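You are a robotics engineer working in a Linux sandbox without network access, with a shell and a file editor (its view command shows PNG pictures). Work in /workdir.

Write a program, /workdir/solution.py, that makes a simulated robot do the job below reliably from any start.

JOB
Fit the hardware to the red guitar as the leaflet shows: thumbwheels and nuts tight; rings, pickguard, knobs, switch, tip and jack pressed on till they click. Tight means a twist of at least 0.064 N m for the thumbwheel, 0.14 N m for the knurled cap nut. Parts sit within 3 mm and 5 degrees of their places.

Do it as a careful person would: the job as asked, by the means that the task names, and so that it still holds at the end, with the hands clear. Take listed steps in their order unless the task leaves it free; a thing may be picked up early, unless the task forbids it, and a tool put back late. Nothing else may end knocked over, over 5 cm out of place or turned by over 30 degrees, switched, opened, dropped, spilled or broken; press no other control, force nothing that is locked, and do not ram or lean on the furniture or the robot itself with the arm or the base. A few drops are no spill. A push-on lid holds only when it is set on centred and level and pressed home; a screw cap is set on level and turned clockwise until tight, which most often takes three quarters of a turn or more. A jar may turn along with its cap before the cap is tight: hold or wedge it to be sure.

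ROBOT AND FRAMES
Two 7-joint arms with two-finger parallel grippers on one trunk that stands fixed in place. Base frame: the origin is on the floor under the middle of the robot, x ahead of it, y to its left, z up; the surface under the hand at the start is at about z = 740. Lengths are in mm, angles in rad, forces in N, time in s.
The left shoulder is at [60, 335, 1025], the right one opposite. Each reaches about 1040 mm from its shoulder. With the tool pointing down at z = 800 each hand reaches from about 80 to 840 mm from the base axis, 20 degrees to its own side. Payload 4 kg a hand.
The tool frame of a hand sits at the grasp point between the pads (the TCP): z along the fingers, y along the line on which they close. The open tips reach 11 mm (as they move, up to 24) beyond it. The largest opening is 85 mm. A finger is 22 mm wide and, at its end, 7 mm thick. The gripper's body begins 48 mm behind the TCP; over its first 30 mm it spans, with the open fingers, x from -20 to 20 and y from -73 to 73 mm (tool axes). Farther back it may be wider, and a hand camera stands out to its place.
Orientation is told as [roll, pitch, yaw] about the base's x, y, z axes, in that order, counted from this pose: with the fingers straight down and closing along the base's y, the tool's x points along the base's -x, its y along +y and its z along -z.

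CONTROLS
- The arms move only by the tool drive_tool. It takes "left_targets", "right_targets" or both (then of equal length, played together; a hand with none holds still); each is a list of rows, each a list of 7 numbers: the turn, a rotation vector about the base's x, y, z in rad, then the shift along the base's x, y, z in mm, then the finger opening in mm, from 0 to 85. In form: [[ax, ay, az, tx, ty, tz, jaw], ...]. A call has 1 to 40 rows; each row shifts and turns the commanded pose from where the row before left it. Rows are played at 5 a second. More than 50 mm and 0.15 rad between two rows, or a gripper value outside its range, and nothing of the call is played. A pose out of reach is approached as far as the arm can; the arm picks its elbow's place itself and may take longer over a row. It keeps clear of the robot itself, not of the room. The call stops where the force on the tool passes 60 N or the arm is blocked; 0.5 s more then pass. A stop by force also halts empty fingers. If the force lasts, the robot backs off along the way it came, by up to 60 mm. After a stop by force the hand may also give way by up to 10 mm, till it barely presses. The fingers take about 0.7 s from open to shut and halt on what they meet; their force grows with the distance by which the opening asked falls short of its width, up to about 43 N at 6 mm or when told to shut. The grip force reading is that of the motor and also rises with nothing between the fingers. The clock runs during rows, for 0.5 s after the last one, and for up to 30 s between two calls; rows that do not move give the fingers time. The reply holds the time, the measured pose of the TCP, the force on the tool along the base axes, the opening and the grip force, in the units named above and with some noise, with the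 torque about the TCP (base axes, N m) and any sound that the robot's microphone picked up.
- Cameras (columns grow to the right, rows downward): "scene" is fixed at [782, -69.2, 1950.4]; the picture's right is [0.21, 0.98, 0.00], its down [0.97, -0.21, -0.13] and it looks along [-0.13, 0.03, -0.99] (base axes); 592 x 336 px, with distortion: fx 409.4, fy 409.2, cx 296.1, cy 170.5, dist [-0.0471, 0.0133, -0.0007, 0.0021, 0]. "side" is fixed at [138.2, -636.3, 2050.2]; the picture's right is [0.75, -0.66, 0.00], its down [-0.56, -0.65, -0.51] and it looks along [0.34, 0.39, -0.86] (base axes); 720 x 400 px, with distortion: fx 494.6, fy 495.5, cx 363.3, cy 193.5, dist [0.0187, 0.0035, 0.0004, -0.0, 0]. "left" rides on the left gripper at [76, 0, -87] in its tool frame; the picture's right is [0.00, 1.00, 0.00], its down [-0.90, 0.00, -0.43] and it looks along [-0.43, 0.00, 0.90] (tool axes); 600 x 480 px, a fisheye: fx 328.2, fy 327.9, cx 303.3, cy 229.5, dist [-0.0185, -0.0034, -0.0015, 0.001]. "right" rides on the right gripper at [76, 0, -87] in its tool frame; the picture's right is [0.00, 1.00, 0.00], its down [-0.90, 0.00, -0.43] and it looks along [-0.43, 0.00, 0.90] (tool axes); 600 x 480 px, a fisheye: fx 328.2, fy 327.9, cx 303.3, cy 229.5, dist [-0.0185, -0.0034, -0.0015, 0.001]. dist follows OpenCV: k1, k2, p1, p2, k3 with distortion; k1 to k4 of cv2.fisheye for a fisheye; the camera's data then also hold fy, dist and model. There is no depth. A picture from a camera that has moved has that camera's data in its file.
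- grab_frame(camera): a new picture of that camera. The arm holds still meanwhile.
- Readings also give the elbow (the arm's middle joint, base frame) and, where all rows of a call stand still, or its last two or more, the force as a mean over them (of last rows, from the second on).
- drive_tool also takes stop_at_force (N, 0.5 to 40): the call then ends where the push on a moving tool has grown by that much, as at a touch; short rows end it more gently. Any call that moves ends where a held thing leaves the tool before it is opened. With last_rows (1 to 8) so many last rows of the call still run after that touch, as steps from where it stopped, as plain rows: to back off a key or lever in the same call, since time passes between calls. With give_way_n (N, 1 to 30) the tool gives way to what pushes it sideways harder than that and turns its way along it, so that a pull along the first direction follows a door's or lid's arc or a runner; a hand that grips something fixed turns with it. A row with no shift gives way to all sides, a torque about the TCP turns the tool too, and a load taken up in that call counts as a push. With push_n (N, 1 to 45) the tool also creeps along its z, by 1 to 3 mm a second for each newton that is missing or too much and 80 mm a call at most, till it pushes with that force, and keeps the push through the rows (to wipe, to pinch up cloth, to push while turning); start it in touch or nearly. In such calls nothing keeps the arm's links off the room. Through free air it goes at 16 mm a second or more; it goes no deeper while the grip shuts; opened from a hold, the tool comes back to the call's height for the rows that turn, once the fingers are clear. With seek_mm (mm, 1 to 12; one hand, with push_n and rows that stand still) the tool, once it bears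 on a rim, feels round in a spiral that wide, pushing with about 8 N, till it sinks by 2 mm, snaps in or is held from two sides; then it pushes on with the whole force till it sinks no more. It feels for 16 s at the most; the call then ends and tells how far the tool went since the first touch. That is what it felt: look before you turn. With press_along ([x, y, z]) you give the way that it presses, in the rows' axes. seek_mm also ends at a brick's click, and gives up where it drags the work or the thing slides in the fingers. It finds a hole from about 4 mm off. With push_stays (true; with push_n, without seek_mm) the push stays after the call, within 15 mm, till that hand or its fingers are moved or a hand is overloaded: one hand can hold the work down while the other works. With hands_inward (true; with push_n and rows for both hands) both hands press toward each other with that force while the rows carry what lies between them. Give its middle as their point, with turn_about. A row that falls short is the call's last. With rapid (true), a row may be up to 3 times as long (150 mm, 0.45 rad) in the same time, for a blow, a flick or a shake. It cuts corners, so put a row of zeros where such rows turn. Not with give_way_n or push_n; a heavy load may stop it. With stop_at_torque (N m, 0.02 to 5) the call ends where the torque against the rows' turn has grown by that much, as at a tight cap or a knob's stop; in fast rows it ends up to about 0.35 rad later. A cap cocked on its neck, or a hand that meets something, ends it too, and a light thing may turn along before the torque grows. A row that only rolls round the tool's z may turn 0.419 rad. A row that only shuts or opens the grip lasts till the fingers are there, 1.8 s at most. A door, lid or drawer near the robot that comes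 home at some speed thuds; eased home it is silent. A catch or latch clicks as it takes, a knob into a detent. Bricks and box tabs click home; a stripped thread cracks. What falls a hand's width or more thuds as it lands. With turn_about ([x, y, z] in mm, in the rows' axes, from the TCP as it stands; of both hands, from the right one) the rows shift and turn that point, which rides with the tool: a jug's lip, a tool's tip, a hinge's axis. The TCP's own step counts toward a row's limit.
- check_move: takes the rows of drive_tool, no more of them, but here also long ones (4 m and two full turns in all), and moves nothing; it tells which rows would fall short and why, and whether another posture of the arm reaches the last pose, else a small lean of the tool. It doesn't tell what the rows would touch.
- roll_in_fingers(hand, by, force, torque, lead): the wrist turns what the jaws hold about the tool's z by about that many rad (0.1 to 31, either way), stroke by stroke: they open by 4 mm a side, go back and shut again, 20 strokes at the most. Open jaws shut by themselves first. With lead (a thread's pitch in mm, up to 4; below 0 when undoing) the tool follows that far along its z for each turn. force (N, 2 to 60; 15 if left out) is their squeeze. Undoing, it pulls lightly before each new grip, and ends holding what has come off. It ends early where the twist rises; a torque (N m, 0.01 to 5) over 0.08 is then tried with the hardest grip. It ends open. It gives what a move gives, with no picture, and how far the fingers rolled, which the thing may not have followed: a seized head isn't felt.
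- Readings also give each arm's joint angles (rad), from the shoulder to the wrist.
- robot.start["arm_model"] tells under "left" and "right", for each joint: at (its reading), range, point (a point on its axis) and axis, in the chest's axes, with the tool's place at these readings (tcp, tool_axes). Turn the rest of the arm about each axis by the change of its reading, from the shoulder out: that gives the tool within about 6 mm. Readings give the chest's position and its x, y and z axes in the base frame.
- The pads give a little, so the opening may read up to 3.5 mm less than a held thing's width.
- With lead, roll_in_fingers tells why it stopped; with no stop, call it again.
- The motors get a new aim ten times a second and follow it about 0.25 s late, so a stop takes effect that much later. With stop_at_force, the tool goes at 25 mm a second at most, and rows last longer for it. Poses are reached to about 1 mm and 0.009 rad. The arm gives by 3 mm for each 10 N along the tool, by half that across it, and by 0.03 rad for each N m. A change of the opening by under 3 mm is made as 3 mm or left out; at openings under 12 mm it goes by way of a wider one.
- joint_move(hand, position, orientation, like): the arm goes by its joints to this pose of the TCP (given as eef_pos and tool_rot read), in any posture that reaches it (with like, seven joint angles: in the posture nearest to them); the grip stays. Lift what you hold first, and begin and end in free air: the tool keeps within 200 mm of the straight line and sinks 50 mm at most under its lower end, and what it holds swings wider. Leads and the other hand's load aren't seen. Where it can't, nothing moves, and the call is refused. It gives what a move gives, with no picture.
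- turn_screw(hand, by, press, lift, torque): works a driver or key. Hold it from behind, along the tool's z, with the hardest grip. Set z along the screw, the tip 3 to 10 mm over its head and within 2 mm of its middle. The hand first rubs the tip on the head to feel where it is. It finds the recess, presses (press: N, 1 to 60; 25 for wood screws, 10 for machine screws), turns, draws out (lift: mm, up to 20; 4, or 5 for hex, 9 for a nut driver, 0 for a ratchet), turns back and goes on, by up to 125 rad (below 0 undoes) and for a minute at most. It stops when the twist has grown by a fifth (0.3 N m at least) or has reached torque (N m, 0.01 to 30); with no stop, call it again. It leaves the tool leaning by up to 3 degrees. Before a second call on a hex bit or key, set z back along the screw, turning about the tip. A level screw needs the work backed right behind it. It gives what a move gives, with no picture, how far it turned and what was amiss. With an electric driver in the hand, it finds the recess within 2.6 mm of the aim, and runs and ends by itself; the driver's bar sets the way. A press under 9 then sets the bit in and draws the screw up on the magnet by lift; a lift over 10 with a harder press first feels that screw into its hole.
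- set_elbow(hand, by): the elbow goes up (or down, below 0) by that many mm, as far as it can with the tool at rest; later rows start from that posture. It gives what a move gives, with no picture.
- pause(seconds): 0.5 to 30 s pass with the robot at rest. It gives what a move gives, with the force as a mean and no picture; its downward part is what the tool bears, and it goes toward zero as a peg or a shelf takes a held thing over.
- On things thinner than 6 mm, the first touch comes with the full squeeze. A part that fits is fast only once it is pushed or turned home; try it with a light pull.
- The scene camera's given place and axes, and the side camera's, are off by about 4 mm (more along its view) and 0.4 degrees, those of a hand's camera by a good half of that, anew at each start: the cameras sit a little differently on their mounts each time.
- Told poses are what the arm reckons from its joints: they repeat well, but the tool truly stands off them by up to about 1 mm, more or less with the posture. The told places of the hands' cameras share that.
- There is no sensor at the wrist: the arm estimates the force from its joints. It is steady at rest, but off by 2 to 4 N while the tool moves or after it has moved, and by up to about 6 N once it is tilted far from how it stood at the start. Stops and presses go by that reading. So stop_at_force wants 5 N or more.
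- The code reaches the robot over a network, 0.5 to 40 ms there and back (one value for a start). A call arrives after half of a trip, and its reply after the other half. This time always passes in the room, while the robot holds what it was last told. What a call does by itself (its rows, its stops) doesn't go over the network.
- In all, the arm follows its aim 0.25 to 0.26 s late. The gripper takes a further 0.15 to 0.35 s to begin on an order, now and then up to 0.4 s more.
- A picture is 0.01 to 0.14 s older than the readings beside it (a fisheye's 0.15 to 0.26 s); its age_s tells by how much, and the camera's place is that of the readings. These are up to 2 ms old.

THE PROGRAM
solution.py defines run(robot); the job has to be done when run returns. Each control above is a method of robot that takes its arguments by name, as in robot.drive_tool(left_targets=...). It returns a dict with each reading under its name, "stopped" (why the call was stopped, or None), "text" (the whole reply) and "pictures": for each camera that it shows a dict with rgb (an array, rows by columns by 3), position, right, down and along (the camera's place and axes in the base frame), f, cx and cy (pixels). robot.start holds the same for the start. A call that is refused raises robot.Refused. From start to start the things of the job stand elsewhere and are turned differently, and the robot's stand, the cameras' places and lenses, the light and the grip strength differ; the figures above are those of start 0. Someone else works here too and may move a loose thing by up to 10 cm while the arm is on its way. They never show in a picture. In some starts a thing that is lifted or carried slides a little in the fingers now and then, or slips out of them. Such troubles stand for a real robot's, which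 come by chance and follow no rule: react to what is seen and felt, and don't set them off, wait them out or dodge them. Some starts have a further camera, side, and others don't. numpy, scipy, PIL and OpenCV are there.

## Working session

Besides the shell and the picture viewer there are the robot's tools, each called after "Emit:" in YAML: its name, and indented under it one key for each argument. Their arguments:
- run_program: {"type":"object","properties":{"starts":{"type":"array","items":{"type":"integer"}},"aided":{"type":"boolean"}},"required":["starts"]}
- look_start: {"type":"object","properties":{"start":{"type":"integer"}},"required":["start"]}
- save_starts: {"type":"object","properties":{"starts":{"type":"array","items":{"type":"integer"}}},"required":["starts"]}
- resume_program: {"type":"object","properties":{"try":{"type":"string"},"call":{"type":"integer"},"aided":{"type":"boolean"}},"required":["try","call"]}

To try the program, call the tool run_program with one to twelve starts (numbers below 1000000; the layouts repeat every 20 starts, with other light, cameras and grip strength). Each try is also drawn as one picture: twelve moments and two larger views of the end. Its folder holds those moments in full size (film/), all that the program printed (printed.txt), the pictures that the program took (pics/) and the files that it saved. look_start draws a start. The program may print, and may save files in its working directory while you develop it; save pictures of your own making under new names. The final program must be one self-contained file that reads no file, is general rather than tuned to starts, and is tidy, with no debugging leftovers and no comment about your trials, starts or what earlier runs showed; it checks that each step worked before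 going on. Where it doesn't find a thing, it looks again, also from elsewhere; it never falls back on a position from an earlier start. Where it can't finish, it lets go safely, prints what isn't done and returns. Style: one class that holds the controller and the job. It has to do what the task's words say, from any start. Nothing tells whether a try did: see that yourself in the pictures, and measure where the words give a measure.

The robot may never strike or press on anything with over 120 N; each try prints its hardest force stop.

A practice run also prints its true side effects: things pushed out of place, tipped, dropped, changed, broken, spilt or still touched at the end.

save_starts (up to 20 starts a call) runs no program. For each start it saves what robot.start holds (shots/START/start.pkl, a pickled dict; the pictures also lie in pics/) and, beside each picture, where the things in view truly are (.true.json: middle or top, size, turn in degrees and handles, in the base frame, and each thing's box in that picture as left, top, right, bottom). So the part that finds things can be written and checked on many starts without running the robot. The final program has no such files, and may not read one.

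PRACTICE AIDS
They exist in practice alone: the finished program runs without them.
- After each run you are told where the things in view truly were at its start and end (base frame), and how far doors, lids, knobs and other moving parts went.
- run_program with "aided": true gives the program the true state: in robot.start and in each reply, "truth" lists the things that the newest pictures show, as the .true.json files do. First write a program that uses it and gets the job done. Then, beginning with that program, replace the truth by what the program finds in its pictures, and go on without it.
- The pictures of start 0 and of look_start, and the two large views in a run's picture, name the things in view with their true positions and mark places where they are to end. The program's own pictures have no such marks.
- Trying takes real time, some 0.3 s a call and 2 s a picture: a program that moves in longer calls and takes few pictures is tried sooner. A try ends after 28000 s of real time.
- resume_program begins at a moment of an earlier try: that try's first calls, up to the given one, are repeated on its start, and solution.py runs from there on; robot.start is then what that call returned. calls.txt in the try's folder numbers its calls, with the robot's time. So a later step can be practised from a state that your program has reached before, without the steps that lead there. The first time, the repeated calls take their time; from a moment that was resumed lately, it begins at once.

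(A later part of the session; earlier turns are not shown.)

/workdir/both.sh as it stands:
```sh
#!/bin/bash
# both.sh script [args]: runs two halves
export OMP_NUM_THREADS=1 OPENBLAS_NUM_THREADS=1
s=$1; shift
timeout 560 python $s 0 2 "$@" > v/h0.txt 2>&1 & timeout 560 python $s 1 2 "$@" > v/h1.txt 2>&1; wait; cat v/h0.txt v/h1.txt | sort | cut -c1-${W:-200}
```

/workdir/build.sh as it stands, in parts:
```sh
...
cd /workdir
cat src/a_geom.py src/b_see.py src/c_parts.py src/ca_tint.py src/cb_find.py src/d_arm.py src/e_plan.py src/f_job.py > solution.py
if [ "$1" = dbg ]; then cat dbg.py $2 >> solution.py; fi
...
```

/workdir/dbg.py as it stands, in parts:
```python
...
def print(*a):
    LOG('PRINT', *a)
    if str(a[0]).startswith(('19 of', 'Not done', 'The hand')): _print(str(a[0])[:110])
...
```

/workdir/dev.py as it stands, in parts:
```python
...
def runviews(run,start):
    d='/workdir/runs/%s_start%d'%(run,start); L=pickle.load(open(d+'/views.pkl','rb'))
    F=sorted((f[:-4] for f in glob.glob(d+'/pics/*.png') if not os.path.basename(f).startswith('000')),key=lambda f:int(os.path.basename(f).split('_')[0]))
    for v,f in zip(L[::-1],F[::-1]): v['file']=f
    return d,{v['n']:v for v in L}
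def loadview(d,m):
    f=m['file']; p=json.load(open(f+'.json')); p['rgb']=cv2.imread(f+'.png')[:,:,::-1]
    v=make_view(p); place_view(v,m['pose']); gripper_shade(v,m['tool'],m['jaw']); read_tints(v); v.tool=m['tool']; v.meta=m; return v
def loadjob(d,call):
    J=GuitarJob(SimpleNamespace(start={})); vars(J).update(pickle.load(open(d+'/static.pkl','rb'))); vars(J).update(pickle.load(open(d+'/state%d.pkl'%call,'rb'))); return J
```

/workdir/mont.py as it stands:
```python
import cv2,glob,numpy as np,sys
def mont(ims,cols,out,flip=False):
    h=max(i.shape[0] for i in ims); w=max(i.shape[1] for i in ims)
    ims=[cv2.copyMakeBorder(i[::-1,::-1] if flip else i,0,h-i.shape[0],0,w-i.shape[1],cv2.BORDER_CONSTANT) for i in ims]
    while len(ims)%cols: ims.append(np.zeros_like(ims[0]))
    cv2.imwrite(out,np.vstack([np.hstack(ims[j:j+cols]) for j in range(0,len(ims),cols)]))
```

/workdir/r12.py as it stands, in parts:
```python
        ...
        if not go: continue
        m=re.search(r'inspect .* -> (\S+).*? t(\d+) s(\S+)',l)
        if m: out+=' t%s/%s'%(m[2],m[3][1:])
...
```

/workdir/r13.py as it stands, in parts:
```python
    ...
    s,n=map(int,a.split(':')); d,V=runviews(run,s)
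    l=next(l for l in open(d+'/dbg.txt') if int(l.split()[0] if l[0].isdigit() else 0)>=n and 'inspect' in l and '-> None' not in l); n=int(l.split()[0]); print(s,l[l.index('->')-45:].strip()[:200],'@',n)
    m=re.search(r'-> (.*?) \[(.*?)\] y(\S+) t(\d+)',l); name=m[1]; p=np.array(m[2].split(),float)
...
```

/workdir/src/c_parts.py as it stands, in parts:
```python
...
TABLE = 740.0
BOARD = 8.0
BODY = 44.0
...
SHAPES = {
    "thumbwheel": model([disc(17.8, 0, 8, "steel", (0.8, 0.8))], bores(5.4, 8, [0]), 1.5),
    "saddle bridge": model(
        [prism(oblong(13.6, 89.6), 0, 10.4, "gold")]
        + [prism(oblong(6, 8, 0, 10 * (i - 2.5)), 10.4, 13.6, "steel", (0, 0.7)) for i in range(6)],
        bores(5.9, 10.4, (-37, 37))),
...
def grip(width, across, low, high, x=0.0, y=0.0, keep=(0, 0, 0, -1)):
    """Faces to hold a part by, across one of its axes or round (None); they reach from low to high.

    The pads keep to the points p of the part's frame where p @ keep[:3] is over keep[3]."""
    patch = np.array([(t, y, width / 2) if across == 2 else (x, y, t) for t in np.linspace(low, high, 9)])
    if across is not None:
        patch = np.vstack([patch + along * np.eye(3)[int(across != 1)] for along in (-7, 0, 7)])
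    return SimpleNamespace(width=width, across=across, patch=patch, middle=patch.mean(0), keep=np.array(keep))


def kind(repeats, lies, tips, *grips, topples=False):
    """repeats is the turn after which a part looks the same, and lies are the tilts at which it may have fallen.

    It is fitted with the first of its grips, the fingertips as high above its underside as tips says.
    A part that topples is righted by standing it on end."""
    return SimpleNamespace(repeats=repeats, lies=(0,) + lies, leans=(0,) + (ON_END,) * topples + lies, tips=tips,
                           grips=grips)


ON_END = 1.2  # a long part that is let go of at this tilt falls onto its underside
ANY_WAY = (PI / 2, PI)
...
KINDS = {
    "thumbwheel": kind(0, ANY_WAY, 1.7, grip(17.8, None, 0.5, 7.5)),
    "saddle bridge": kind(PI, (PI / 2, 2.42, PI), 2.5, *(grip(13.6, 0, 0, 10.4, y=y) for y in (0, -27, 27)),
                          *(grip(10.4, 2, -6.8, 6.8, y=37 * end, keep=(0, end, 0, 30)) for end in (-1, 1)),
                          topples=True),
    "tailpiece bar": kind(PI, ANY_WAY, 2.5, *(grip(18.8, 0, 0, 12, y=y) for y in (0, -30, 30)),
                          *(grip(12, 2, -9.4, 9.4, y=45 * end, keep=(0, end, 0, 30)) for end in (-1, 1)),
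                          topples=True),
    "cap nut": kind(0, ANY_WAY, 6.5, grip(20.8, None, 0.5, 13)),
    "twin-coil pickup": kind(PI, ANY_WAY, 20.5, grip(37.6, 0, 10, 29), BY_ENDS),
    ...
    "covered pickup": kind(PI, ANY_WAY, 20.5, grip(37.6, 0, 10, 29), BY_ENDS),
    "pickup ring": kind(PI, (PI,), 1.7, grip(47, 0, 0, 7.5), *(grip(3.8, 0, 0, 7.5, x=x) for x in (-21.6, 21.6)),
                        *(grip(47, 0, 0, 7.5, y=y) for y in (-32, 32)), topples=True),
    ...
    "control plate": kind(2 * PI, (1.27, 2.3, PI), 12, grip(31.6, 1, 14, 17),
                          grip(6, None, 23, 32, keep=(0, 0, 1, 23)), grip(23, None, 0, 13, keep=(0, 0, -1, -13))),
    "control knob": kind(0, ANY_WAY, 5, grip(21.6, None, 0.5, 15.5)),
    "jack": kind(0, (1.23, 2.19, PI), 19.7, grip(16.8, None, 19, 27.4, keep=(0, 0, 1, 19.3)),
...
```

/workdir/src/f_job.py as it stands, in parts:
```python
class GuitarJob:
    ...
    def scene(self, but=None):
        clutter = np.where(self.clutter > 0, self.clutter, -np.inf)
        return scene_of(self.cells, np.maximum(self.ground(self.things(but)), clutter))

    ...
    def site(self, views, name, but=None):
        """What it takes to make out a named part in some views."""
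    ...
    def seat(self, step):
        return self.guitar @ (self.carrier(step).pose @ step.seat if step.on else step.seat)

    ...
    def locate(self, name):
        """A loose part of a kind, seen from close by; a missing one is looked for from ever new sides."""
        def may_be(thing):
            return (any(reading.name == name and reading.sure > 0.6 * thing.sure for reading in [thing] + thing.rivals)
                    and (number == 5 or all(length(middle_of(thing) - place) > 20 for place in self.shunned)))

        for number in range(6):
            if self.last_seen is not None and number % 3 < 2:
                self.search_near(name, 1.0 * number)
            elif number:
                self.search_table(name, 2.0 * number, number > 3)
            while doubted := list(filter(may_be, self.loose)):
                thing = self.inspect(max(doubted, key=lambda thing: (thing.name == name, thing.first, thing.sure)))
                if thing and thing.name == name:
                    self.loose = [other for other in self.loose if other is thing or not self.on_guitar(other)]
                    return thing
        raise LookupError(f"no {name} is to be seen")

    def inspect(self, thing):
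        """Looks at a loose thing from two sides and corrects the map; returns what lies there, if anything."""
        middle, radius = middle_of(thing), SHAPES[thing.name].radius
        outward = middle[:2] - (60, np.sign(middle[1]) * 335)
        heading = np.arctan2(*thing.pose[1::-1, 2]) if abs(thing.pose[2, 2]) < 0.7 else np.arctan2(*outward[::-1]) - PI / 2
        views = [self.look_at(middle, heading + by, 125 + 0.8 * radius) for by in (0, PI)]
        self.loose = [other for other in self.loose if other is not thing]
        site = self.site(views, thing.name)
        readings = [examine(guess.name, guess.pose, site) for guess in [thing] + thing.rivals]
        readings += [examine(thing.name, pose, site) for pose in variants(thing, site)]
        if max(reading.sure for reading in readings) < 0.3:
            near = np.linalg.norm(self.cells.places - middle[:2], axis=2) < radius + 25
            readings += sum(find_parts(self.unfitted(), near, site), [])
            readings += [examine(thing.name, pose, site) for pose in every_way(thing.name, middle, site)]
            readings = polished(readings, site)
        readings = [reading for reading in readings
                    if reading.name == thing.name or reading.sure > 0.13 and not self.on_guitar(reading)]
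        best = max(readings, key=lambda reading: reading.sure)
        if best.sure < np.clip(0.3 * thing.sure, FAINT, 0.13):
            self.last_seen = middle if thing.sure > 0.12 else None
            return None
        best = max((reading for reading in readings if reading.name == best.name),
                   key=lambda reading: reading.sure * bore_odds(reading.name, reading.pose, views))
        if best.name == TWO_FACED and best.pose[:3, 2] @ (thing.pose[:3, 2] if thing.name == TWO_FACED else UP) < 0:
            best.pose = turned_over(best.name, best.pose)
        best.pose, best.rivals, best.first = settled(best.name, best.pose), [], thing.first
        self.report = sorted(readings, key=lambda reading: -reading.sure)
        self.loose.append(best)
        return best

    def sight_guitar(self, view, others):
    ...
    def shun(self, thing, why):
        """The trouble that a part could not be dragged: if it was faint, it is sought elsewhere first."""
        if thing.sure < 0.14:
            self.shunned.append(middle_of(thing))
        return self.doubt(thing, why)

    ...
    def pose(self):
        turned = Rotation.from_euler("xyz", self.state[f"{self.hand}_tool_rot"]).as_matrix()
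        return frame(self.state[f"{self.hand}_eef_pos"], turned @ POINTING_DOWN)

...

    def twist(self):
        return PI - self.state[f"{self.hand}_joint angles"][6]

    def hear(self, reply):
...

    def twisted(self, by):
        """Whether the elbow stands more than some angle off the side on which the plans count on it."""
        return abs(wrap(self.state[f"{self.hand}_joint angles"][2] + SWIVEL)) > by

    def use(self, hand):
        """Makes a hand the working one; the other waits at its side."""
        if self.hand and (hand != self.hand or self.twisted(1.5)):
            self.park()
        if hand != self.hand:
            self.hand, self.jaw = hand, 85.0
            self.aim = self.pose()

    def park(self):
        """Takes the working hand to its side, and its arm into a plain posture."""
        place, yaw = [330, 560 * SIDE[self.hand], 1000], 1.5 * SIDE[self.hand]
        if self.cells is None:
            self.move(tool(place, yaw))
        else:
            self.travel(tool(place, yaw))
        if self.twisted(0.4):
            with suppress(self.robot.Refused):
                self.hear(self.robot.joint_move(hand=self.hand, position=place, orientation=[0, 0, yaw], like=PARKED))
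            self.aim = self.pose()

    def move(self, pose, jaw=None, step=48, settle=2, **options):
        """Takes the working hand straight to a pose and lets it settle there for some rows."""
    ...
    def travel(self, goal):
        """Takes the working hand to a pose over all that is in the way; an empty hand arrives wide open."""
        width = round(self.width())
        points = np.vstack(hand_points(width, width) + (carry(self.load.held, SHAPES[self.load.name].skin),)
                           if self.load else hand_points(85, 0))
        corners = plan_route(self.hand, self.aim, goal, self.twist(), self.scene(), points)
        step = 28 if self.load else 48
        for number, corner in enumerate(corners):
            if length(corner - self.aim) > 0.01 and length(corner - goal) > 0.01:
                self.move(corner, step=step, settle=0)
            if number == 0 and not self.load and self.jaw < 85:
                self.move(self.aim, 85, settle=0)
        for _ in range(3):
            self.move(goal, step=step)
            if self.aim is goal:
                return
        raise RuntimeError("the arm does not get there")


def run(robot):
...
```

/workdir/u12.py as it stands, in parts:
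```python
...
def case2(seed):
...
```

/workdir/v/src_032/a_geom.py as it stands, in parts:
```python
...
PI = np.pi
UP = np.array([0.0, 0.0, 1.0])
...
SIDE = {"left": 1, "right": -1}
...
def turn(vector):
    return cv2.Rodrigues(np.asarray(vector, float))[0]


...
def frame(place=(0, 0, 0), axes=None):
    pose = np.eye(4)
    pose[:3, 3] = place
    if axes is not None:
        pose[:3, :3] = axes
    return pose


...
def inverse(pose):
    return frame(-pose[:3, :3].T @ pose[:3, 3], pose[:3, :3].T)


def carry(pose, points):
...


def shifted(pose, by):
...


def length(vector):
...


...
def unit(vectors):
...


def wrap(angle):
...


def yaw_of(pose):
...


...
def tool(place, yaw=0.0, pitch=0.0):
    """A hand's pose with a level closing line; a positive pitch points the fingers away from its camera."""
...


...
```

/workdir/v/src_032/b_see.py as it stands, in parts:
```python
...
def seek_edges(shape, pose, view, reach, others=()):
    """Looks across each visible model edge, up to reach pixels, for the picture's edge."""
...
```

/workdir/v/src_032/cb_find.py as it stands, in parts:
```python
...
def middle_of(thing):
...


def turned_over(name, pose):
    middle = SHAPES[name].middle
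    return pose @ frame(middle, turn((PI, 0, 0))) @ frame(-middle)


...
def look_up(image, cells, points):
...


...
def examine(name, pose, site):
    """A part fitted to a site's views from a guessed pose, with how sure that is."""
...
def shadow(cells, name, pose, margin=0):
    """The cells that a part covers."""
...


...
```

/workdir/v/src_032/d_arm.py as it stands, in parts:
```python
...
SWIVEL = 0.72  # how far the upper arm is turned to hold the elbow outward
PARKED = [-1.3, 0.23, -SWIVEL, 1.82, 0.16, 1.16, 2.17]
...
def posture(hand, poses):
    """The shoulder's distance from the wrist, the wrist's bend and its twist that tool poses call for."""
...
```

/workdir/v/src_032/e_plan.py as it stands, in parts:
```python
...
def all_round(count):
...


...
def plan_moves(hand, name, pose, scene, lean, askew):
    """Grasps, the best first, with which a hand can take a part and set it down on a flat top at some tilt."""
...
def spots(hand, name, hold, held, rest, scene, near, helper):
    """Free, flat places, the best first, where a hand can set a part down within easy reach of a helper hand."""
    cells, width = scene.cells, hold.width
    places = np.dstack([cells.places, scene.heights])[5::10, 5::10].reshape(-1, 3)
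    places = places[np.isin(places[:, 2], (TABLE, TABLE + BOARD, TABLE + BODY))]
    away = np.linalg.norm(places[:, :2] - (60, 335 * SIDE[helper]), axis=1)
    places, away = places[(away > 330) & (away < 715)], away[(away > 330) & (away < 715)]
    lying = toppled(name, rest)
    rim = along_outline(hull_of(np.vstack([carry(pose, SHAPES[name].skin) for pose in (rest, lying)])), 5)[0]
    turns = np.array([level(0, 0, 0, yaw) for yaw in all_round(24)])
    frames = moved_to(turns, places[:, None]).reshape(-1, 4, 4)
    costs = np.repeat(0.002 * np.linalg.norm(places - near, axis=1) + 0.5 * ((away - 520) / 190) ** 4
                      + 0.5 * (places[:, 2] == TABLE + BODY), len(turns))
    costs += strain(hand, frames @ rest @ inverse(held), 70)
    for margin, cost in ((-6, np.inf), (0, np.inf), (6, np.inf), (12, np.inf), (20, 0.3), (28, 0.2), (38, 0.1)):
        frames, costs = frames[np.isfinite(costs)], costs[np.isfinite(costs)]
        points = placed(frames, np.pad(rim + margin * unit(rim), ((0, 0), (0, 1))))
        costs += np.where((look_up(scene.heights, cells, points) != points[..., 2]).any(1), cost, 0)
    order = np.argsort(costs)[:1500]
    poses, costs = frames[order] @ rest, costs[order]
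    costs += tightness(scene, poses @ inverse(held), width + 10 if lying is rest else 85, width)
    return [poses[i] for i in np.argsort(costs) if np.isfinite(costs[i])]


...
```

```bash
cd /workdir && cat > ed.py <<'E'
def sub(f, a, b):
    s=open('/workdir/src/'+f).read(); assert s.count(a)==1,(f,a,s.count(a))
    open('/workdir/src/'+f,'w').write(s.replace(a,b))
E
python - <<'E'
from ed import sub
# posture recovery
sub('f_job.py','''    def twisted(self, by):
        """Whether the elbow stands more than some angle off the side on which the plans count on it."""
        return abs(wrap(self.state[f"{self.hand}_joint angles"][2] + SWIVEL)) > by
''','''    def twisted(self):
        """Whether the elbow has left the side on which the plans count on it."""
        return abs(wrap(self.joints()[2] + SWIVEL)) > 1.5 or self.joints()[1] < -0.3
''')
sub('f_job.py','''    def twist(self):
        return PI - self.state[f"{self.hand}_joint angles"][6]
''','''    def joints(self):
        return np.array(self.state[f"{self.hand}_joint angles"])

    def twist(self):
        return PI - self.joints()[6]
''')
sub('f_job.py','self.twisted(1.5)','self.twisted()')
sub('f_job.py','''    def park(self):
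        """Takes the working hand to its side, and its arm into a plain posture."""
        place, yaw = [330, 560 * SIDE[self.hand], 1000], 1.5 * SIDE[self.hand]
        if self.cells is None:
            self.move(tool(place, yaw))
        else:
            self.travel(tool(place, yaw))
        if self.twisted(0.4):
''','''    def park(self, straight=False):
        """Takes the working hand to its side, and its arm into a plain posture."""
        place, yaw = [330, 560 * SIDE[self.hand], 1000], 1.5 * SIDE[self.hand]
        if straight or self.cells is None:
            self.move(tool(place, yaw))
        else:
            self.travel(tool(place, yaw))
        if np.abs(self.joints() - PARKED)[1:3].max() > 0.4 and self.aim[2, 3] > 940:
''')
sub('f_job.py','''                return
        raise RuntimeError("the arm does not get there")
''','''                return
        self.move(shifted(self.aim, (1000 - self.aim[2, 3]) * UP), step=step)
        self.park(straight=True)
        raise RuntimeError("the arm does not get there")
''')
# locate: shun
sub('f_job.py','''                thing = self.inspect(max(doubted, key=lambda thing: (thing.name == name, thing.first, thing.sure)))
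                if thing''','''                thing = max(doubted, key=lambda thing: (thing.name == name, thing.first, thing.sure))
                try:
                    thing = self.inspect(thing)
                except RuntimeError as trouble:
                    raise self.shun(thing, str(trouble))
                if thing''')
sub('f_job.py','"""The trouble that a part could not be dragged: if it was faint, it is sought elsewhere first."""','"""The trouble that a part could not be got at: if it was faint, it is sought elsewhere first."""')
# inspect: drop phantoms
sub('f_job.py','''        self.loose.append(best)
        return best
''','''        self.loose = [other for other in self.loose if other.sure > best.sure or not holds(best, middle_of(other))]
        self.loose.append(best)
        return best
''')
sub('cb_find.py','''def turned_over(name, pose):''','''def holds(thing, point):
    """Whether a point lies inside a part."""
    point = carry(inverse(thing.pose), point)
    return any(not solid.hole and np.all(solid.normals @ point < solid.offsets + 2)
               for solid in SHAPES[thing.name].solids)


def turned_over(name, pose):''')
# spots: table edge
sub('e_plan.py','''    places = np.dstack([cells.places, scene.heights])[5::10, 5::10].reshape(-1, 3)
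    places = places[np.isin(places[:, 2], (TABLE, TABLE + BOARD, TABLE + BODY))]
    away = np.linalg.norm(places[:, :2] - (60, 335 * SIDE[helper]), axis=1)
    places, away = places[(away > 330) & (away < 715)], away[(away > 330) & (away < 715)]
''','''    places = np.dstack([cells.places, scene.heights])[5::10, 5::10].reshape(-1, 3)
    places = places[np.isin(places[:, 2], (TABLE, TABLE + BOARD, TABLE + BODY))]
    away = np.linalg.norm(places[:, :2] - (60, 335 * SIDE[helper]), axis=1)
    places, away = places[(away > 330) & (away < 715)], away[(away > 330) & (away < 715)]
    inland = cells.step * cv2.distanceTransform((scene.heights > 0).astype(np.uint8), cv2.DIST_L2, 3)
''')
sub('e_plan.py','''                      + 0.5 * (places[:, 2] == TABLE + BODY), len(turns))
''','''                      + 0.5 * (places[:, 2] == TABLE + BODY)
                      + np.maximum(1 - look_up(inland, cells, places) / 130, 0), len(turns))
''')
# grips across z
sub('c_parts.py','''    patch = np.array([(t, y, width / 2) if across == 2 else (x, y, t) for t in np.linspace(low, high, 9)])
''','''    patch = np.linspace((x, y, low), (x, y, high), 9)
    if across == 2:
        patch = patch.mean(0) + np.linspace((-7, 0, 0), (7, 0, 0), 9)
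''')
sub('c_parts.py','grip(10.4, 2, -6.8, 6.8,','grip(10.4, 2, 0, 10.4,')
sub('c_parts.py','grip(12, 2, -9.4, 9.4,','grip(12, 2, 0, 12,')
sub('c_parts.py','''grip(23, None, 0, 13, keep=(0, 0, -1, -13))),
''','''grip(23, None, 0, 13, keep=(0, 0, -1, -13)),
                          *(grip(3, 2, 14, 17, x=68 * end, keep=(end, 0, 0, 62.5)) for end in (-1, 1)), topples=True),
''')
E
W=230 ./both.sh u12.py "range(0,72)" | grep -E "plate|^z|guard|STUCK|LOOP"
```

```text
control plate t132 at [ 71. -91.  13.] 59 l g3 c6.9 pick29 put90 z879->t69 4s
control plate t132 at [-349.  243.  -30.] 35 l g3 c7.8 pick29 put90 z887->t69 3s
control plate t180 at [  6. -87.  16.] 5 l g2 c2.8 pick45 put62 z774->t73|l g1 c1.6 pick38 put35 z795->t0 11s
control plate t180 at [ 28. -54.  16.] 23 r g2 c2.5 pick45 put62 z770->t73|r g1 c2.1 pick8 put65 z789->t0 10s
control plate t180 at [-257.   -0.  -20.] 17 l g2 c2.9 pick45 put62 z782->t73|l g1 c1.5 pick38 put35 z795->t0 9s
control plate t180 at [-258.   39.  -20.] 41 l g2 c2.5 pick52 put55 z782->t73|l g1 c1.6 pick38 put35 z795->t0 9s
control plate t180 at [-361.  285.  -27.] 47 l g2 c2.5 pick52 put55 z785->t73|l g1 c1.9 pick8 put65 z789->t0 5s
control plate t73 at [-114.  124.   16.] 11 l g1 c3.1 pick0 put73 z788->t0 0s
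control plate t73 at [-262.   32.  -20.] 65 l g1 c1.9 pick8 put65 z789->t0 0s
control plate t73 at [-272.   32.  -20.] 53 l g1 c1.9 pick30 put43 z796->t0 0s
control plate t73 at [-288.  265.  -28.] 71 l g1 c1.6 pick38 put35 z787->t0 0s
control plate t73 at [-340.  273.  -28.] 29 l g1 c3.1 pick24 put52 z787->t0 1s
pickguard t180 at [ -78. -105.    6.] 58 l g1 c3.2 pick60 put67 z837->t69 6s
pickguard t180 at [-120.  -80.    7.] 52 l g1 c2.8 pick45 put68 z835->t69 6s
pickguard t180 at [-176.   99.    7.] 4 l g2 c2.9 pick60 put57 z842->t69 5s
pickguard t180 at [-258.   65.  -31.] 40 l g2 c3.1 pick60 put62 z841->t69 5s
pickguard t180 at [-278.   19.  -31.] 64 l g1 c2.5 pick60 put52 z841->t69 5s
pickguard t180 at [-294.  201.  -37.] 22 l g2 c3.1 pick60 put55 z835->t69 4s
pickguard t180 at [-300.  120.  -31.] 46 l g1 c4.1 pick38 put81 z831->t69 4s
pickguard t180 at [-320.  202.  -39.] 28 l g1 c3.1 pick45 put66 z832->t69 3s
pickguard t180 at [-321.  250.  -37.] 10 l g2 c2.9 pick60 put60 z833->t69 4s
pickguard t180 at [-326.  120.  -31.] 16 l g1 c3.1 pick60 put62 z839->t69 5s
pickguard t180 at [-334.  187.  -40.] 70 l g1 c3.0 pick60 put65 z838->t69 3s
pickguard t180 at [-370.   94.  -29.] 34 l g2 c3.1 pick60 put64 z840->t69 5s
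saddle bridge t139 at [ 461. -145.  -37.] 0 drag12|drag12|drag12|drag12|drag12|drag12|LOOP 63s
z 34 of 35
z 36 of 36
```

```bash
cd /workdir && python - <<'E'
from ed import sub
sub('c_parts.py','''def kind(repeats, lies, tips, *grips, topples=False):
    """repeats is the turn after which a part looks the same, and lies are the tilts at which it may have fallen.

    It is fitted with the first of its grips, the fingertips as high above its underside as tips says.
    A part that topples is righted by standing it on end."""
    return SimpleNamespace(repeats=repeats, lies=(0,) + lies, leans=(0,) + (ON_END,) * topples + lies, tips=tips,
                           grips=grips)
''','''def kind(repeats, leans, tips, *grips):
    """repeats is the turn after which a part looks the same; leans are the tilts at which it can be set down
    where it can't be set upright, the most useful first.

    It is fitted with the first of its grips, the fingertips as high above its underside as tips says."""
    leans = (0, *leans)
    return SimpleNamespace(repeats=repeats, leans=leans, lies=[lean for lean in leans if lean != ON_END], tips=tips,
                           grips=grips)
''')
s=open('src/c_parts.py').read()
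a=s.index('    "saddle bridge": kind('); b=s.index('    "cap nut": kind(')
s=s[:a]+'''    "saddle bridge": kind(PI, (ON_END, PI / 2, 2.42, PI), 2.5, *(grip(13.6, 0, 0, 10.4, y=y) for y in (0, -27, 27)),
                          *(grip(10.4, 2, 0, 10.4, y=37 * end, keep=(0, end, 0, 30)) for end in (-1, 1))),
    "tailpiece bar": kind(PI, (ON_END, *ANY_WAY), 2.5, *(grip(18.8, 0, 0, 12, y=y) for y in (0, -30, 30)),
                          *(grip(12, 2, 0, 12, y=45 * end, keep=(0, end, 0, 30)) for end in (-1, 1))),
'''+s[b:]
a=s.index('    "pickup ring": kind('); b=s.index('    "control knob": kind(')
s=s[:a]+'''    "pickup ring": kind(PI, (ON_END, PI), 1.7, grip(47, 0, 0, 7.5),
                        *(grip(3.8, 0, 0, 7.5, x=x) for x in (-21.6, 21.6)),
                        *(grip(47, 0, 0, 7.5, y=y) for y in (-32, 32))),
    "pickguard": kind(2 * PI, (ON_END, PI), 5, grip(49.6, 1, 9, 11.5, y=-7.8),
                      *(grip(11.3, None, 0, 8, x=x, keep=(0, 0, -1, -8.2)) for x in (-36.5, 36.5))),
    "control plate": kind(2 * PI, (1.27, 2.3, PI, ON_END), 12, grip(31.6, 1, 14, 17),
                          grip(6, None, 23, 32, keep=(0, 0, 1, 23)), grip(23, None, 0, 13, keep=(0, 0, -1, -13)),
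                          *(grip(3, 2, 14, 17, x=68 * end, keep=(end, 0, 0, 62.5)) for end in (-1, 1))),
'''+s[b:]
open('src/c_parts.py','w').write(s)
E
cat > w4.py <<'E'
from u12 import *
J,t,step,d=case2(0); sc,seat=J.scene(t),J.seat(step); print(d,middle_of(t),np.degrees(yaw_of(t.pose)),t.pose[:3,1].round(2))
for h in SIDE: print(h,length(middle_of(t)[:2]-(60,335*SIDE[h])))
m=middle_of(t); c=((m[:2]-sc.cells.low)/2).astype(int)
im=np.clip((np.nan_to_num(sc.heights,neginf=700)-730)*4,0,255).astype(np.uint8); im=cv2.cvtColor(im,cv2.COLOR_GRAY2BGR); im[shadow(sc.cells,t.name,t.pose)]=(0,0,255)
cv2.imwrite('v/a.png',cv2.resize(im,None,fx=1.3,fy=1.3))
for lean in KINDS[t.name].leans: print(lean,[len(plan_moves(h,t.name,t.pose,sc,lean,a)) for h in SIDE for a in (0,1)])
E
python w4.py
```

```text
/workdir/runs/023_start56 [ 380.9303974  -368.37046071  747.19466875] -49.255587954040834 [0.76 0.65 0.  ]
left 773.1276252836926
right 322.6606694667427
0 [0, 0, 0, 0]
1.2 [0, 0, 0, 0]
1.5707963267948966 [0, 0, 0, 0]
2.42 [0, 0, 0, 0]
3.141592653589793 [0, 0, 0, 0]
```

View /workdir/v/a.png

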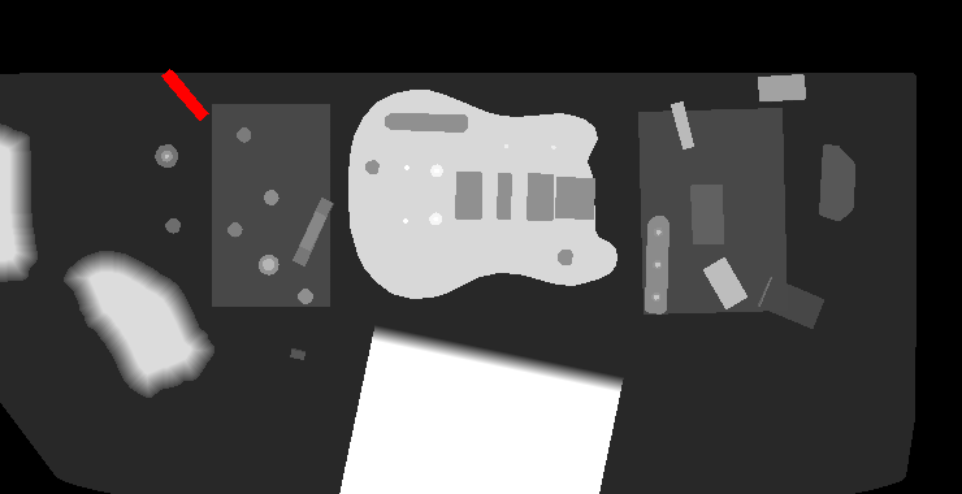

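```bash
cd /workdir && grep -E "inspect .*-> (covered|slim|twin-coil) pickup \[[^]]*\] y\S+ t([5-9][0-9]|1[0-2][0-9]) " runs/0{22,23,29,30,31,38}_start*/dbg.txt | sed -E 's/runs\///; s/\/dbg.txt//; s/ inspect .* -> / /' | cut -c1-170; cat r13.py
```

```text
022_start30:263 1006  slim pickup [477.1 312.6 748.9] y-83 t90 s0.37 [7.8 8.5 6.9 -10.0 2.7] ['slim  t90 y97 0.36']
022_start30:283 1038  slim pickup [515.8 385.1 756.9] y-90 t90 s0.49 [8.5 8.6 8.4 -10.0 3.2] ['slim  t91 y90 0.49']
023_start56:428 1223  twin-coil pickup [425.5 341.7 766.9] y-160 t90 s0.32 [6.1 8.3 8.1 -10.0 9.8] ['twin- t90 y20 0.31']
029_start102:390 1165  slim pickup [614.0 179.3 792.8] y102 t90 s0.16 [8.4 4.2 5.7 -10.0 6.5] ['slim  t89 y-78 0.16']
029_start103:450 1303  twin-coil pickup [635.5 15.8 788.0] y-87 t90 s0.14 [3.3 6.1 8.4 -10.0 0.0] ['twin- t2 y-87 0.11']
029_start104:360 1130  slim pickup [601.7 64.8 805.2] y-109 t90 s0.13 [4.4 7.1 5.2 -10.0 1.6] ['slim  t90 y73 0.13']
029_start104:368 1146  slim pickup [600.6 66.0 806.3] y73 t90 s0.05 [2.3 5.7 5.2 -10.0 12.9] ['slim  t90 y-107 0.05']
029_start104:390 1191  slim pickup [465.5 67.8 748.9] y23 t90 s0.31 [7.8 8.4 6.0 -10.0 6.7] ['slim  t89 y-158 0.30']
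029_start104:412 1228  slim pickup [457.7 82.8 748.8] y0 t90 s0.35 [7.9 8.4 6.5 -10.0 3.2] ['slim  t89 y-180 0.34']
029_start104:434 1262  slim pickup [456.0 63.9 749.0] y1 t90 s0.37 [8.0 8.8 6.6 -10.0 0.2] ['slim  t89 y180 0.37']
029_start104:456 1296  slim pickup [455.2 63.6 748.9] y15 t90 s0.39 [7.9 8.7 7.1 -10.0 0.8] ['slim  t89 y-165 0.39']
029_start104:478 1330  slim pickup [456.5 44.3 748.9] y15 t90 s0.37 [8.0 8.6 6.9 -10.0 4.4] ['slim  t89 y-165 0.37']
029_start104:502 1372  slim pickup [456.7 44.0 748.9] y165 t90 s0.35 [8.2 8.5 6.4 -10.0 0.3] ['slim  t90 y-15 0.35']
029_start105:321 1074  covered pickup [638.7 276.2 763.8] y92 t67 s0.16 [5.1 7.1 6.3 3.3 23.6] ['cover t116 y-87 0.16']
029_start113:513 1412  covered pickup [388.5 269.0 762.8] y-155 t90 s0.16 [5.1 6.6 6.0 -10.0 3.5] ['cover t87 y39 0.12']
029_start113:529 1452  covered pickup [388.8 268.8 762.9] y-155 t90 s0.17 [5.3 6.6 6.1 -10.0 1.3] ['cover t88 y40 0.13']
029_start113:545 1489  covered pickup [388.4 268.7 762.9] y-155 t90 s0.16 [5.0 6.7 6.0 -10.0 0.0] ['cover t89 y39 0.12']
029_start113:562 1534  covered pickup [388.5 268.9 762.9] y-155 t90 s0.16 [5.0 6.7 6.1 -10.0 0.0] ['cover t87 y40 0.12']
029_start113:578 1571  covered pickup [388.6 268.9 762.9] y-155 t90 s0.18 [5.4 6.7 6.3 -10.0 2.8] ['cover t87 y40 0.13']
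029_start113:594 1609  covered pickup [388.5 268.7 762.9] y-155 t90 s0.17 [5.3 6.7 5.9 -10.0 1.1] ['cover t87 y40 0.13']
029_start113:611 1648  covered pickup [388.5 268.8 763.0] y-155 t90 s0.16 [5.1 6.6 6.0 -10.0 0.2] ['cover t87 y40 0.12']
029_start113:628 1688  covered pickup [388.5 268.8 762.7] y-155 t90 s0.16 [5.0 6.7 6.0 -10.0 0.0] ['cover t87 y40 0.12']
029_start113:644 1725  covered pickup [388.6 268.6 763.6] y-155 t94 s0.18 [5.6 6.8 6.3 -10.0 7.6] ['cover t87 y39 0.13']
029_start113:662 1760  covered pickup [389.3 269.0 763.8] y-154 t94 s0.12 [4.0 6.3 6.3 -10.0 0.0] ['cover t85 y37 0.12']
029_start113:679 1791  covered pickup [388.7 268.9 762.5] y39 t90 s0.17 [5.6 6.5 6.1 -10.0 11.6] ['cover t93 y-155 0.17']
029_start119:452 1348  twin-coil pickup [446.6 80.1 785.8] y90 t90 s0.18 [3.8 6.5 8.9 -10.0 0.0] ['twin- t90 y-90 0.17']
030_start210:270 984  slim pickup [477.1 313.9 749.3] y-84 t90 s0.36 [7.4 7.1 6.7 5.8 5.6] ['slim  t90 y97 0.30']
031_start120:595 1598  covered pickup [539.4 310.6 767.1] y120 t90 s0.20 [5.2 7.1 7.1 -10.0 10.4] ['cover t91 y-61 0.20']
031_start139:456 1329  twin-coil pickup [319.2 581.6 758.9] y85 t90 s0.31 [6.2 7.5 8.6 -10.0 7.5] ['twin- t89 y-94 0.31']
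038_start140:553 1276  slim pickup [607.9 253.5 756.9] y60 t90 s0.31 [7.6 6.7 7.5 -10.0 0.5] ['slim  t90 y-120 0.30']
038_start140:595 1353  slim pickup [607.5 253.8 756.8] y60 t90 s0.38 [7.6 8.3 7.6 -10.0 1.2] ['slim  t90 y-120 0.38']
038_start140:637 1430  slim pickup [607.0 255.1 756.8] y60 t90 s0.34 [7.6 7.5 7.5 -10.0 0.2] ['slim  t90 y-120 0.34']
038_start140:679 1509  slim pickup [606.8 254.0 756.9] y60 t90 s0.34 [7.6 7.4 7.6 -10.0 2.7] ['slim  t89 y-119 0.34']
038_start140:721 1587  slim pickup [607.1 252.6 756.9] y-120 t90 s0.33 [7.9 6.8 7.6 -10.0 1.4] ['slim  t90 y60 0.32']
038_start141:708 1641  covered pickup [434.3 513.7 762.6] y90 t85 s0.06 [3.5 3.1 7.3 -10.0 0.0] ['cover t92 y-92 0.03']
038_start141:728 1687  covered pickup [403.7 514.6 760.6] y-94 t97 s0.06 [4.2 3.2 7.0 -10.0 21.2] ['cover t84 y86 0.03']
038_start142:436 957  covered pickup [463.3 627.7 758.9] y-30 t90 s0.26 [5.6 7.5 8.2 -10.0 9.7] ['cover t89 y-30 0.26']
038_start143:775 1896  covered pickup [645.4 466.2 766.9] y105 t90 s0.24 [5.9 6.9 7.7 -10.0 11.2] ['cover t90 y-75 0.24']
"""crops of the two views of some inspections. usage: r13.py RUN start:call ..."""
from dev import *
import sys,re
ims=[]; run=sys.argv[1]
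for a in sys.argv[2:]:
    s,n=map(int,a.split(':')); d,V=runviews(run,s)
    l=next(l for l in open(d+'/dbg.txt') if int(l.split()[0] if l[0].isdigit() else 0)>=n and 'inspect' in l and '-> None' not in l); n=int(l.split()[0]); print(s,l[l.index('->')-45:].strip()[:200],'@',n)
    m=re.search(r'-> (.*?) \[(.*?)\] y(\S+) t(\d+)',l); name=m[1]; p=np.array(m[2].split(),float)
    pose=frame(p)@frame(-SHAPES[name].middle)
    for k in [k for k in sorted(V) if k<=n][-2:]:
        ims.append(crop(loadview(d,V[k]),SHAPES[name],pose,260,float(os.environ.get('PAD',1.5)),dots=False)); cv2.putText(ims[-1],'%d:%d'%(s,n),(3,14),0,.5,(255,255,255))
ims+=[np.zeros_like(ims[0])]*(-len(ims)%4)
cv2.imwrite('v/a.png',np.vstack([np.hstack(ims[i:i+4]) for i in range(0,len(ims),4)]))
```

```bash
cd /workdir && python r13.py 038 140:553 140:595 140:721 142:436 143:775 141:708 && cp v/a.png v/b.png && python r13.py 022 30:263 30:283 && cp v/a.png v/c.png && python r13.py 029 104:412 104:456 && python -c "
import cv2,numpy as np
cv2.imwrite('v/a.png',np.vstack([cv2.imread('v/%s.png'%k) for k in 'bca']))"
```

```text
140 m pickup [608.2 253.3 756.9] y-120 t90 s1.00 -> slim pickup [607.9 253.5 756.9] y60 t90 s0.31 [7.6 6.7 7.5 -10.0 0.5] ['slim  t90 y-120 0.30'] @ 553
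140 m pickup [607.8 253.4 757.0] y-121 t90 s1.00 -> slim pickup [607.5 253.8 756.8] y60 t90 s0.38 [7.6 8.3 7.6 -10.0 1.2] ['slim  t90 y-120 0.38'] @ 595
140 m pickup [607.1 252.8 756.8] y-120 t90 s1.00 -> slim pickup [607.1 252.6 756.9] y-120 t90 s0.33 [7.9 6.8 7.6 -10.0 1.4] ['slim  t90 y60 0.32'] @ 721
142 ed pickup [463.2 627.8 758.9] y150 t90 s1.00 -> covered pickup [463.3 627.7 758.9] y-30 t90 s0.26 [5.6 7.5 8.2 -10.0 9.7] ['cover t89 y-30 0.26'] @ 436
143 ed pickup [645.2 465.4 767.0] y106 t90 s1.00 -> covered pickup [645.4 466.2 766.9] y105 t90 s0.24 [5.9 6.9 7.7 -10.0 11.2] ['cover t90 y-75 0.24'] @ 775
141 red pickup [436.9 507.1 765.1] y-12 t8 s0.05 -> covered pickup [434.3 513.7 762.6] y90 t85 s0.06 [3.5 3.1 7.3 -10.0 0.0] ['cover t92 y-92 0.03'] @ 708
30 im pickup [477.2 311.6 747.8] y-84 t89 s0.37 -> slim pickup [477.1 312.6 748.9] y-83 t90 s0.37 [7.8 8.5 6.9 -10.0 2.7] ['slim  t90 y97 0.36'] @ 263
30 im pickup [515.7 385.6 756.9] y-90 t90 s2.00 -> slim pickup [515.8 385.1 756.9] y-90 t90 s0.49 [8.5 8.6 8.4 -10.0 3.2] ['slim  t91 y90 0.49'] @ 283
104 im pickup [457.8 82.6 748.8] y-180 t90 s1.00 -> slim pickup [457.7 82.8 748.8] y0 t90 s0.35 [7.9 8.4 6.5 -10.0 3.2] ['slim  t89 y-180 0.34'] @ 412
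104 im pickup [455.2 63.3 748.9] y-165 t90 s1.00 -> slim pickup [455.2 63.6 748.9] y15 t90 s0.39 [7.9 8.7 7.1 -10.0 0.8] ['slim  t89 y-165 0.39'] @ 456
```

View /workdir/v/a.png

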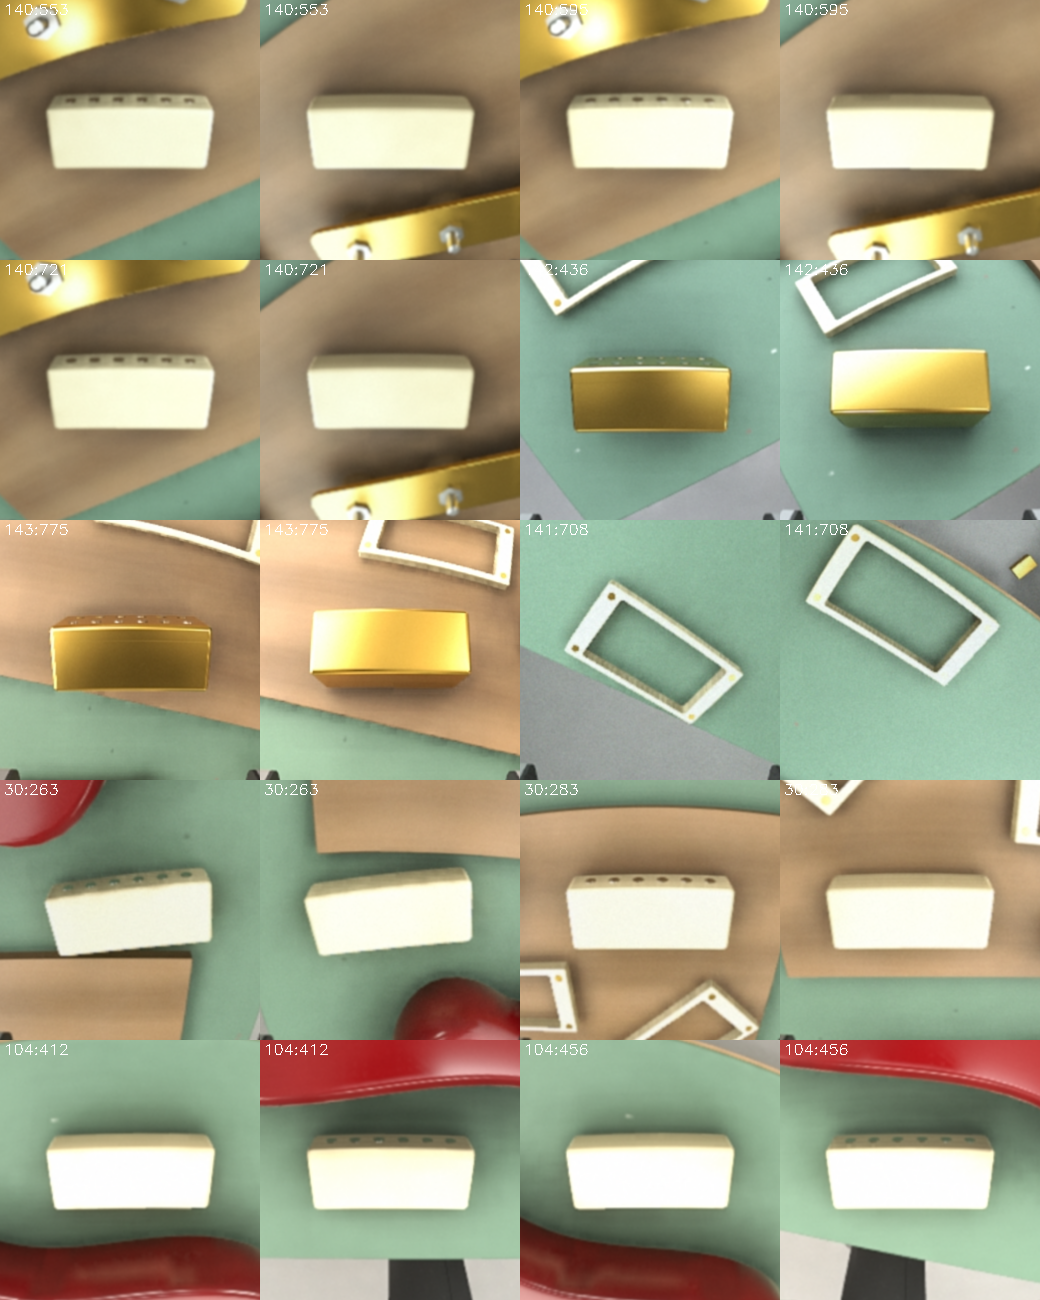

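```bash
cd /workdir && cat > w5.py <<'E'
from dev import *
import sys,re
cv2.setNumThreads(1)
C=[('022',30,263),('022',30,283),('023',56,428),('029',102,390),('029',103,450),('029',104,360),('029',104,390),('029',104,412),('029',104,456),('029',113,513),('029',119,452),('030',210,270),('031',120,595),('031',139,456),('038',140,553),('038',140,595),('038',140,721),('038',142,436),('038',143,775)]
def get(run,s,n):
    d,V=runviews(run,s)
    l=next(l for l in open(d+'/dbg.txt') if l.startswith('%d '%n) and 'inspect' in l)
    m=re.search(r'-> (.*?) \[(.*?)\] y(\S+) t(\d+)',l); name=m[1]; p=np.array(m[2].split(),float)
    S=sorted(int(f.split('state')[-1][:-4]) for f in glob.glob(d+'/state*.pkl')); J=loadjob(d,max(k for k in S if k<n))
    J.loose=[t for t in J.loose if t.name!=name]
    views=[loadview(d,V[k]) for k in [k for k in sorted(V) if k<=n][-2:]]
    return J,name,p,views
if __name__=='__main__':
  k,K=int(sys.argv[1]),int(sys.argv[2]); out=[]
  for c in C[k::K]:
    J,name,p,views=get(*c); site=J.site(views,name); sh=SHAPES[name]
    R=[examine(name,frame(p,turn((0,0,y))@turn((0,PI/2,0)))@frame(-sh.middle),site) for y in all_round(24)]
    b=max(R,key=lambda r:r.sure); m=middle_of(b); o=examine(name,frame(m,turn(PI*UP))@frame(-m)@b.pose,site)
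    out.append((c,name,b.pose,o.pose))
    row=[]
    for r in (b,o):
        for v in views:
            e=seek_edges(sh,r.pose,v,2); hit=e.found*np.exp(-.5*e.offset**2)
            f=(unit(v.pose[:3,3]-e.points)@r.pose[:3,:3]*sh.edges[e.index,6:9]).sum(1)[e.mark]
            if len(f): row.append('f%.2f h%.2f n%d'%(f.mean(),hit[e.mark].mean(),len(f)))
        row.append('s%.2f |'%r.sure)
    print(c,name[:5],' '.join(row),flush=True)
  pickle.dump(out,open('v/lying%d.pkl'%k,'wb'))
E
./both.sh w5.py
```

```text
('022', 30, 263) slim  f0.38 h0.57 n60 s0.37 | f0.35 h0.12 n60 s0.36 |
('022', 30, 283) slim  f0.35 h0.85 n60 s0.49 | f0.35 h0.07 n60 s0.48 |
('023', 56, 428) twin- f0.12 h0.33 n120 s0.32 | f0.16 h0.04 n120 s0.32 |
('029', 102, 390) slim  f0.36 h0.92 n60 s0.16 | f0.38 h0.15 n60 s0.16 |
('029', 103, 450) twin- f0.01 h0.79 n120 s0.07 | f0.16 h0.00 n120 s0.00 |
('029', 104, 360) slim  f0.31 h0.04 n60 s0.06 | f0.38 h0.03 n60 s0.06 |
('029', 104, 390) slim  f0.21 h0.20 n60 s0.31 | f0.32 h0.78 n60 s0.30 |
('029', 104, 412) slim  f0.37 h0.48 n60 s0.35 | f0.38 h0.04 n60 s0.34 |
('029', 104, 456) slim  f0.36 h0.51 n60 s0.39 | f0.37 h0.09 n60 s0.39 |
('029', 113, 513) cover f0.33 h0.28 n120 s0.16 | f0.39 h0.00 n120 s0.07 |
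('029', 119, 452) twin- f0.28 h0.00 n120 s0.08 | f0.27 h0.00 n120 s0.08 |
('030', 210, 270) slim  f0.39 h0.57 n60 s0.30 | f0.36 h0.11 n60 s0.30 |
('031', 120, 595) cover f0.19 h0.36 n120 s0.20 | f0.14 h0.19 n120 s0.19 |
('031', 139, 456) twin- f0.19 h0.03 n120 s0.30 | f0.13 h0.33 n120 s0.29 |
('038', 140, 553) slim  f0.38 h0.76 n60 s0.31 | f0.37 h0.00 n60 s0.30 |
('038', 140, 595) slim  f0.37 h0.74 n60 s0.38 | f0.37 h0.02 n60 s0.38 |
('038', 140, 721) slim  f0.38 h0.79 n60 s0.33 | f0.38 h0.00 n60 s0.32 |
('038', 142, 436) cover f0.13 h0.31 n120 s0.26 | f0.19 h0.05 n120 s0.24 |
('038', 143, 775) cover f0.14 h0.41 n120 s0.24 | f0.18 h0.01 n120 s0.23 |
```

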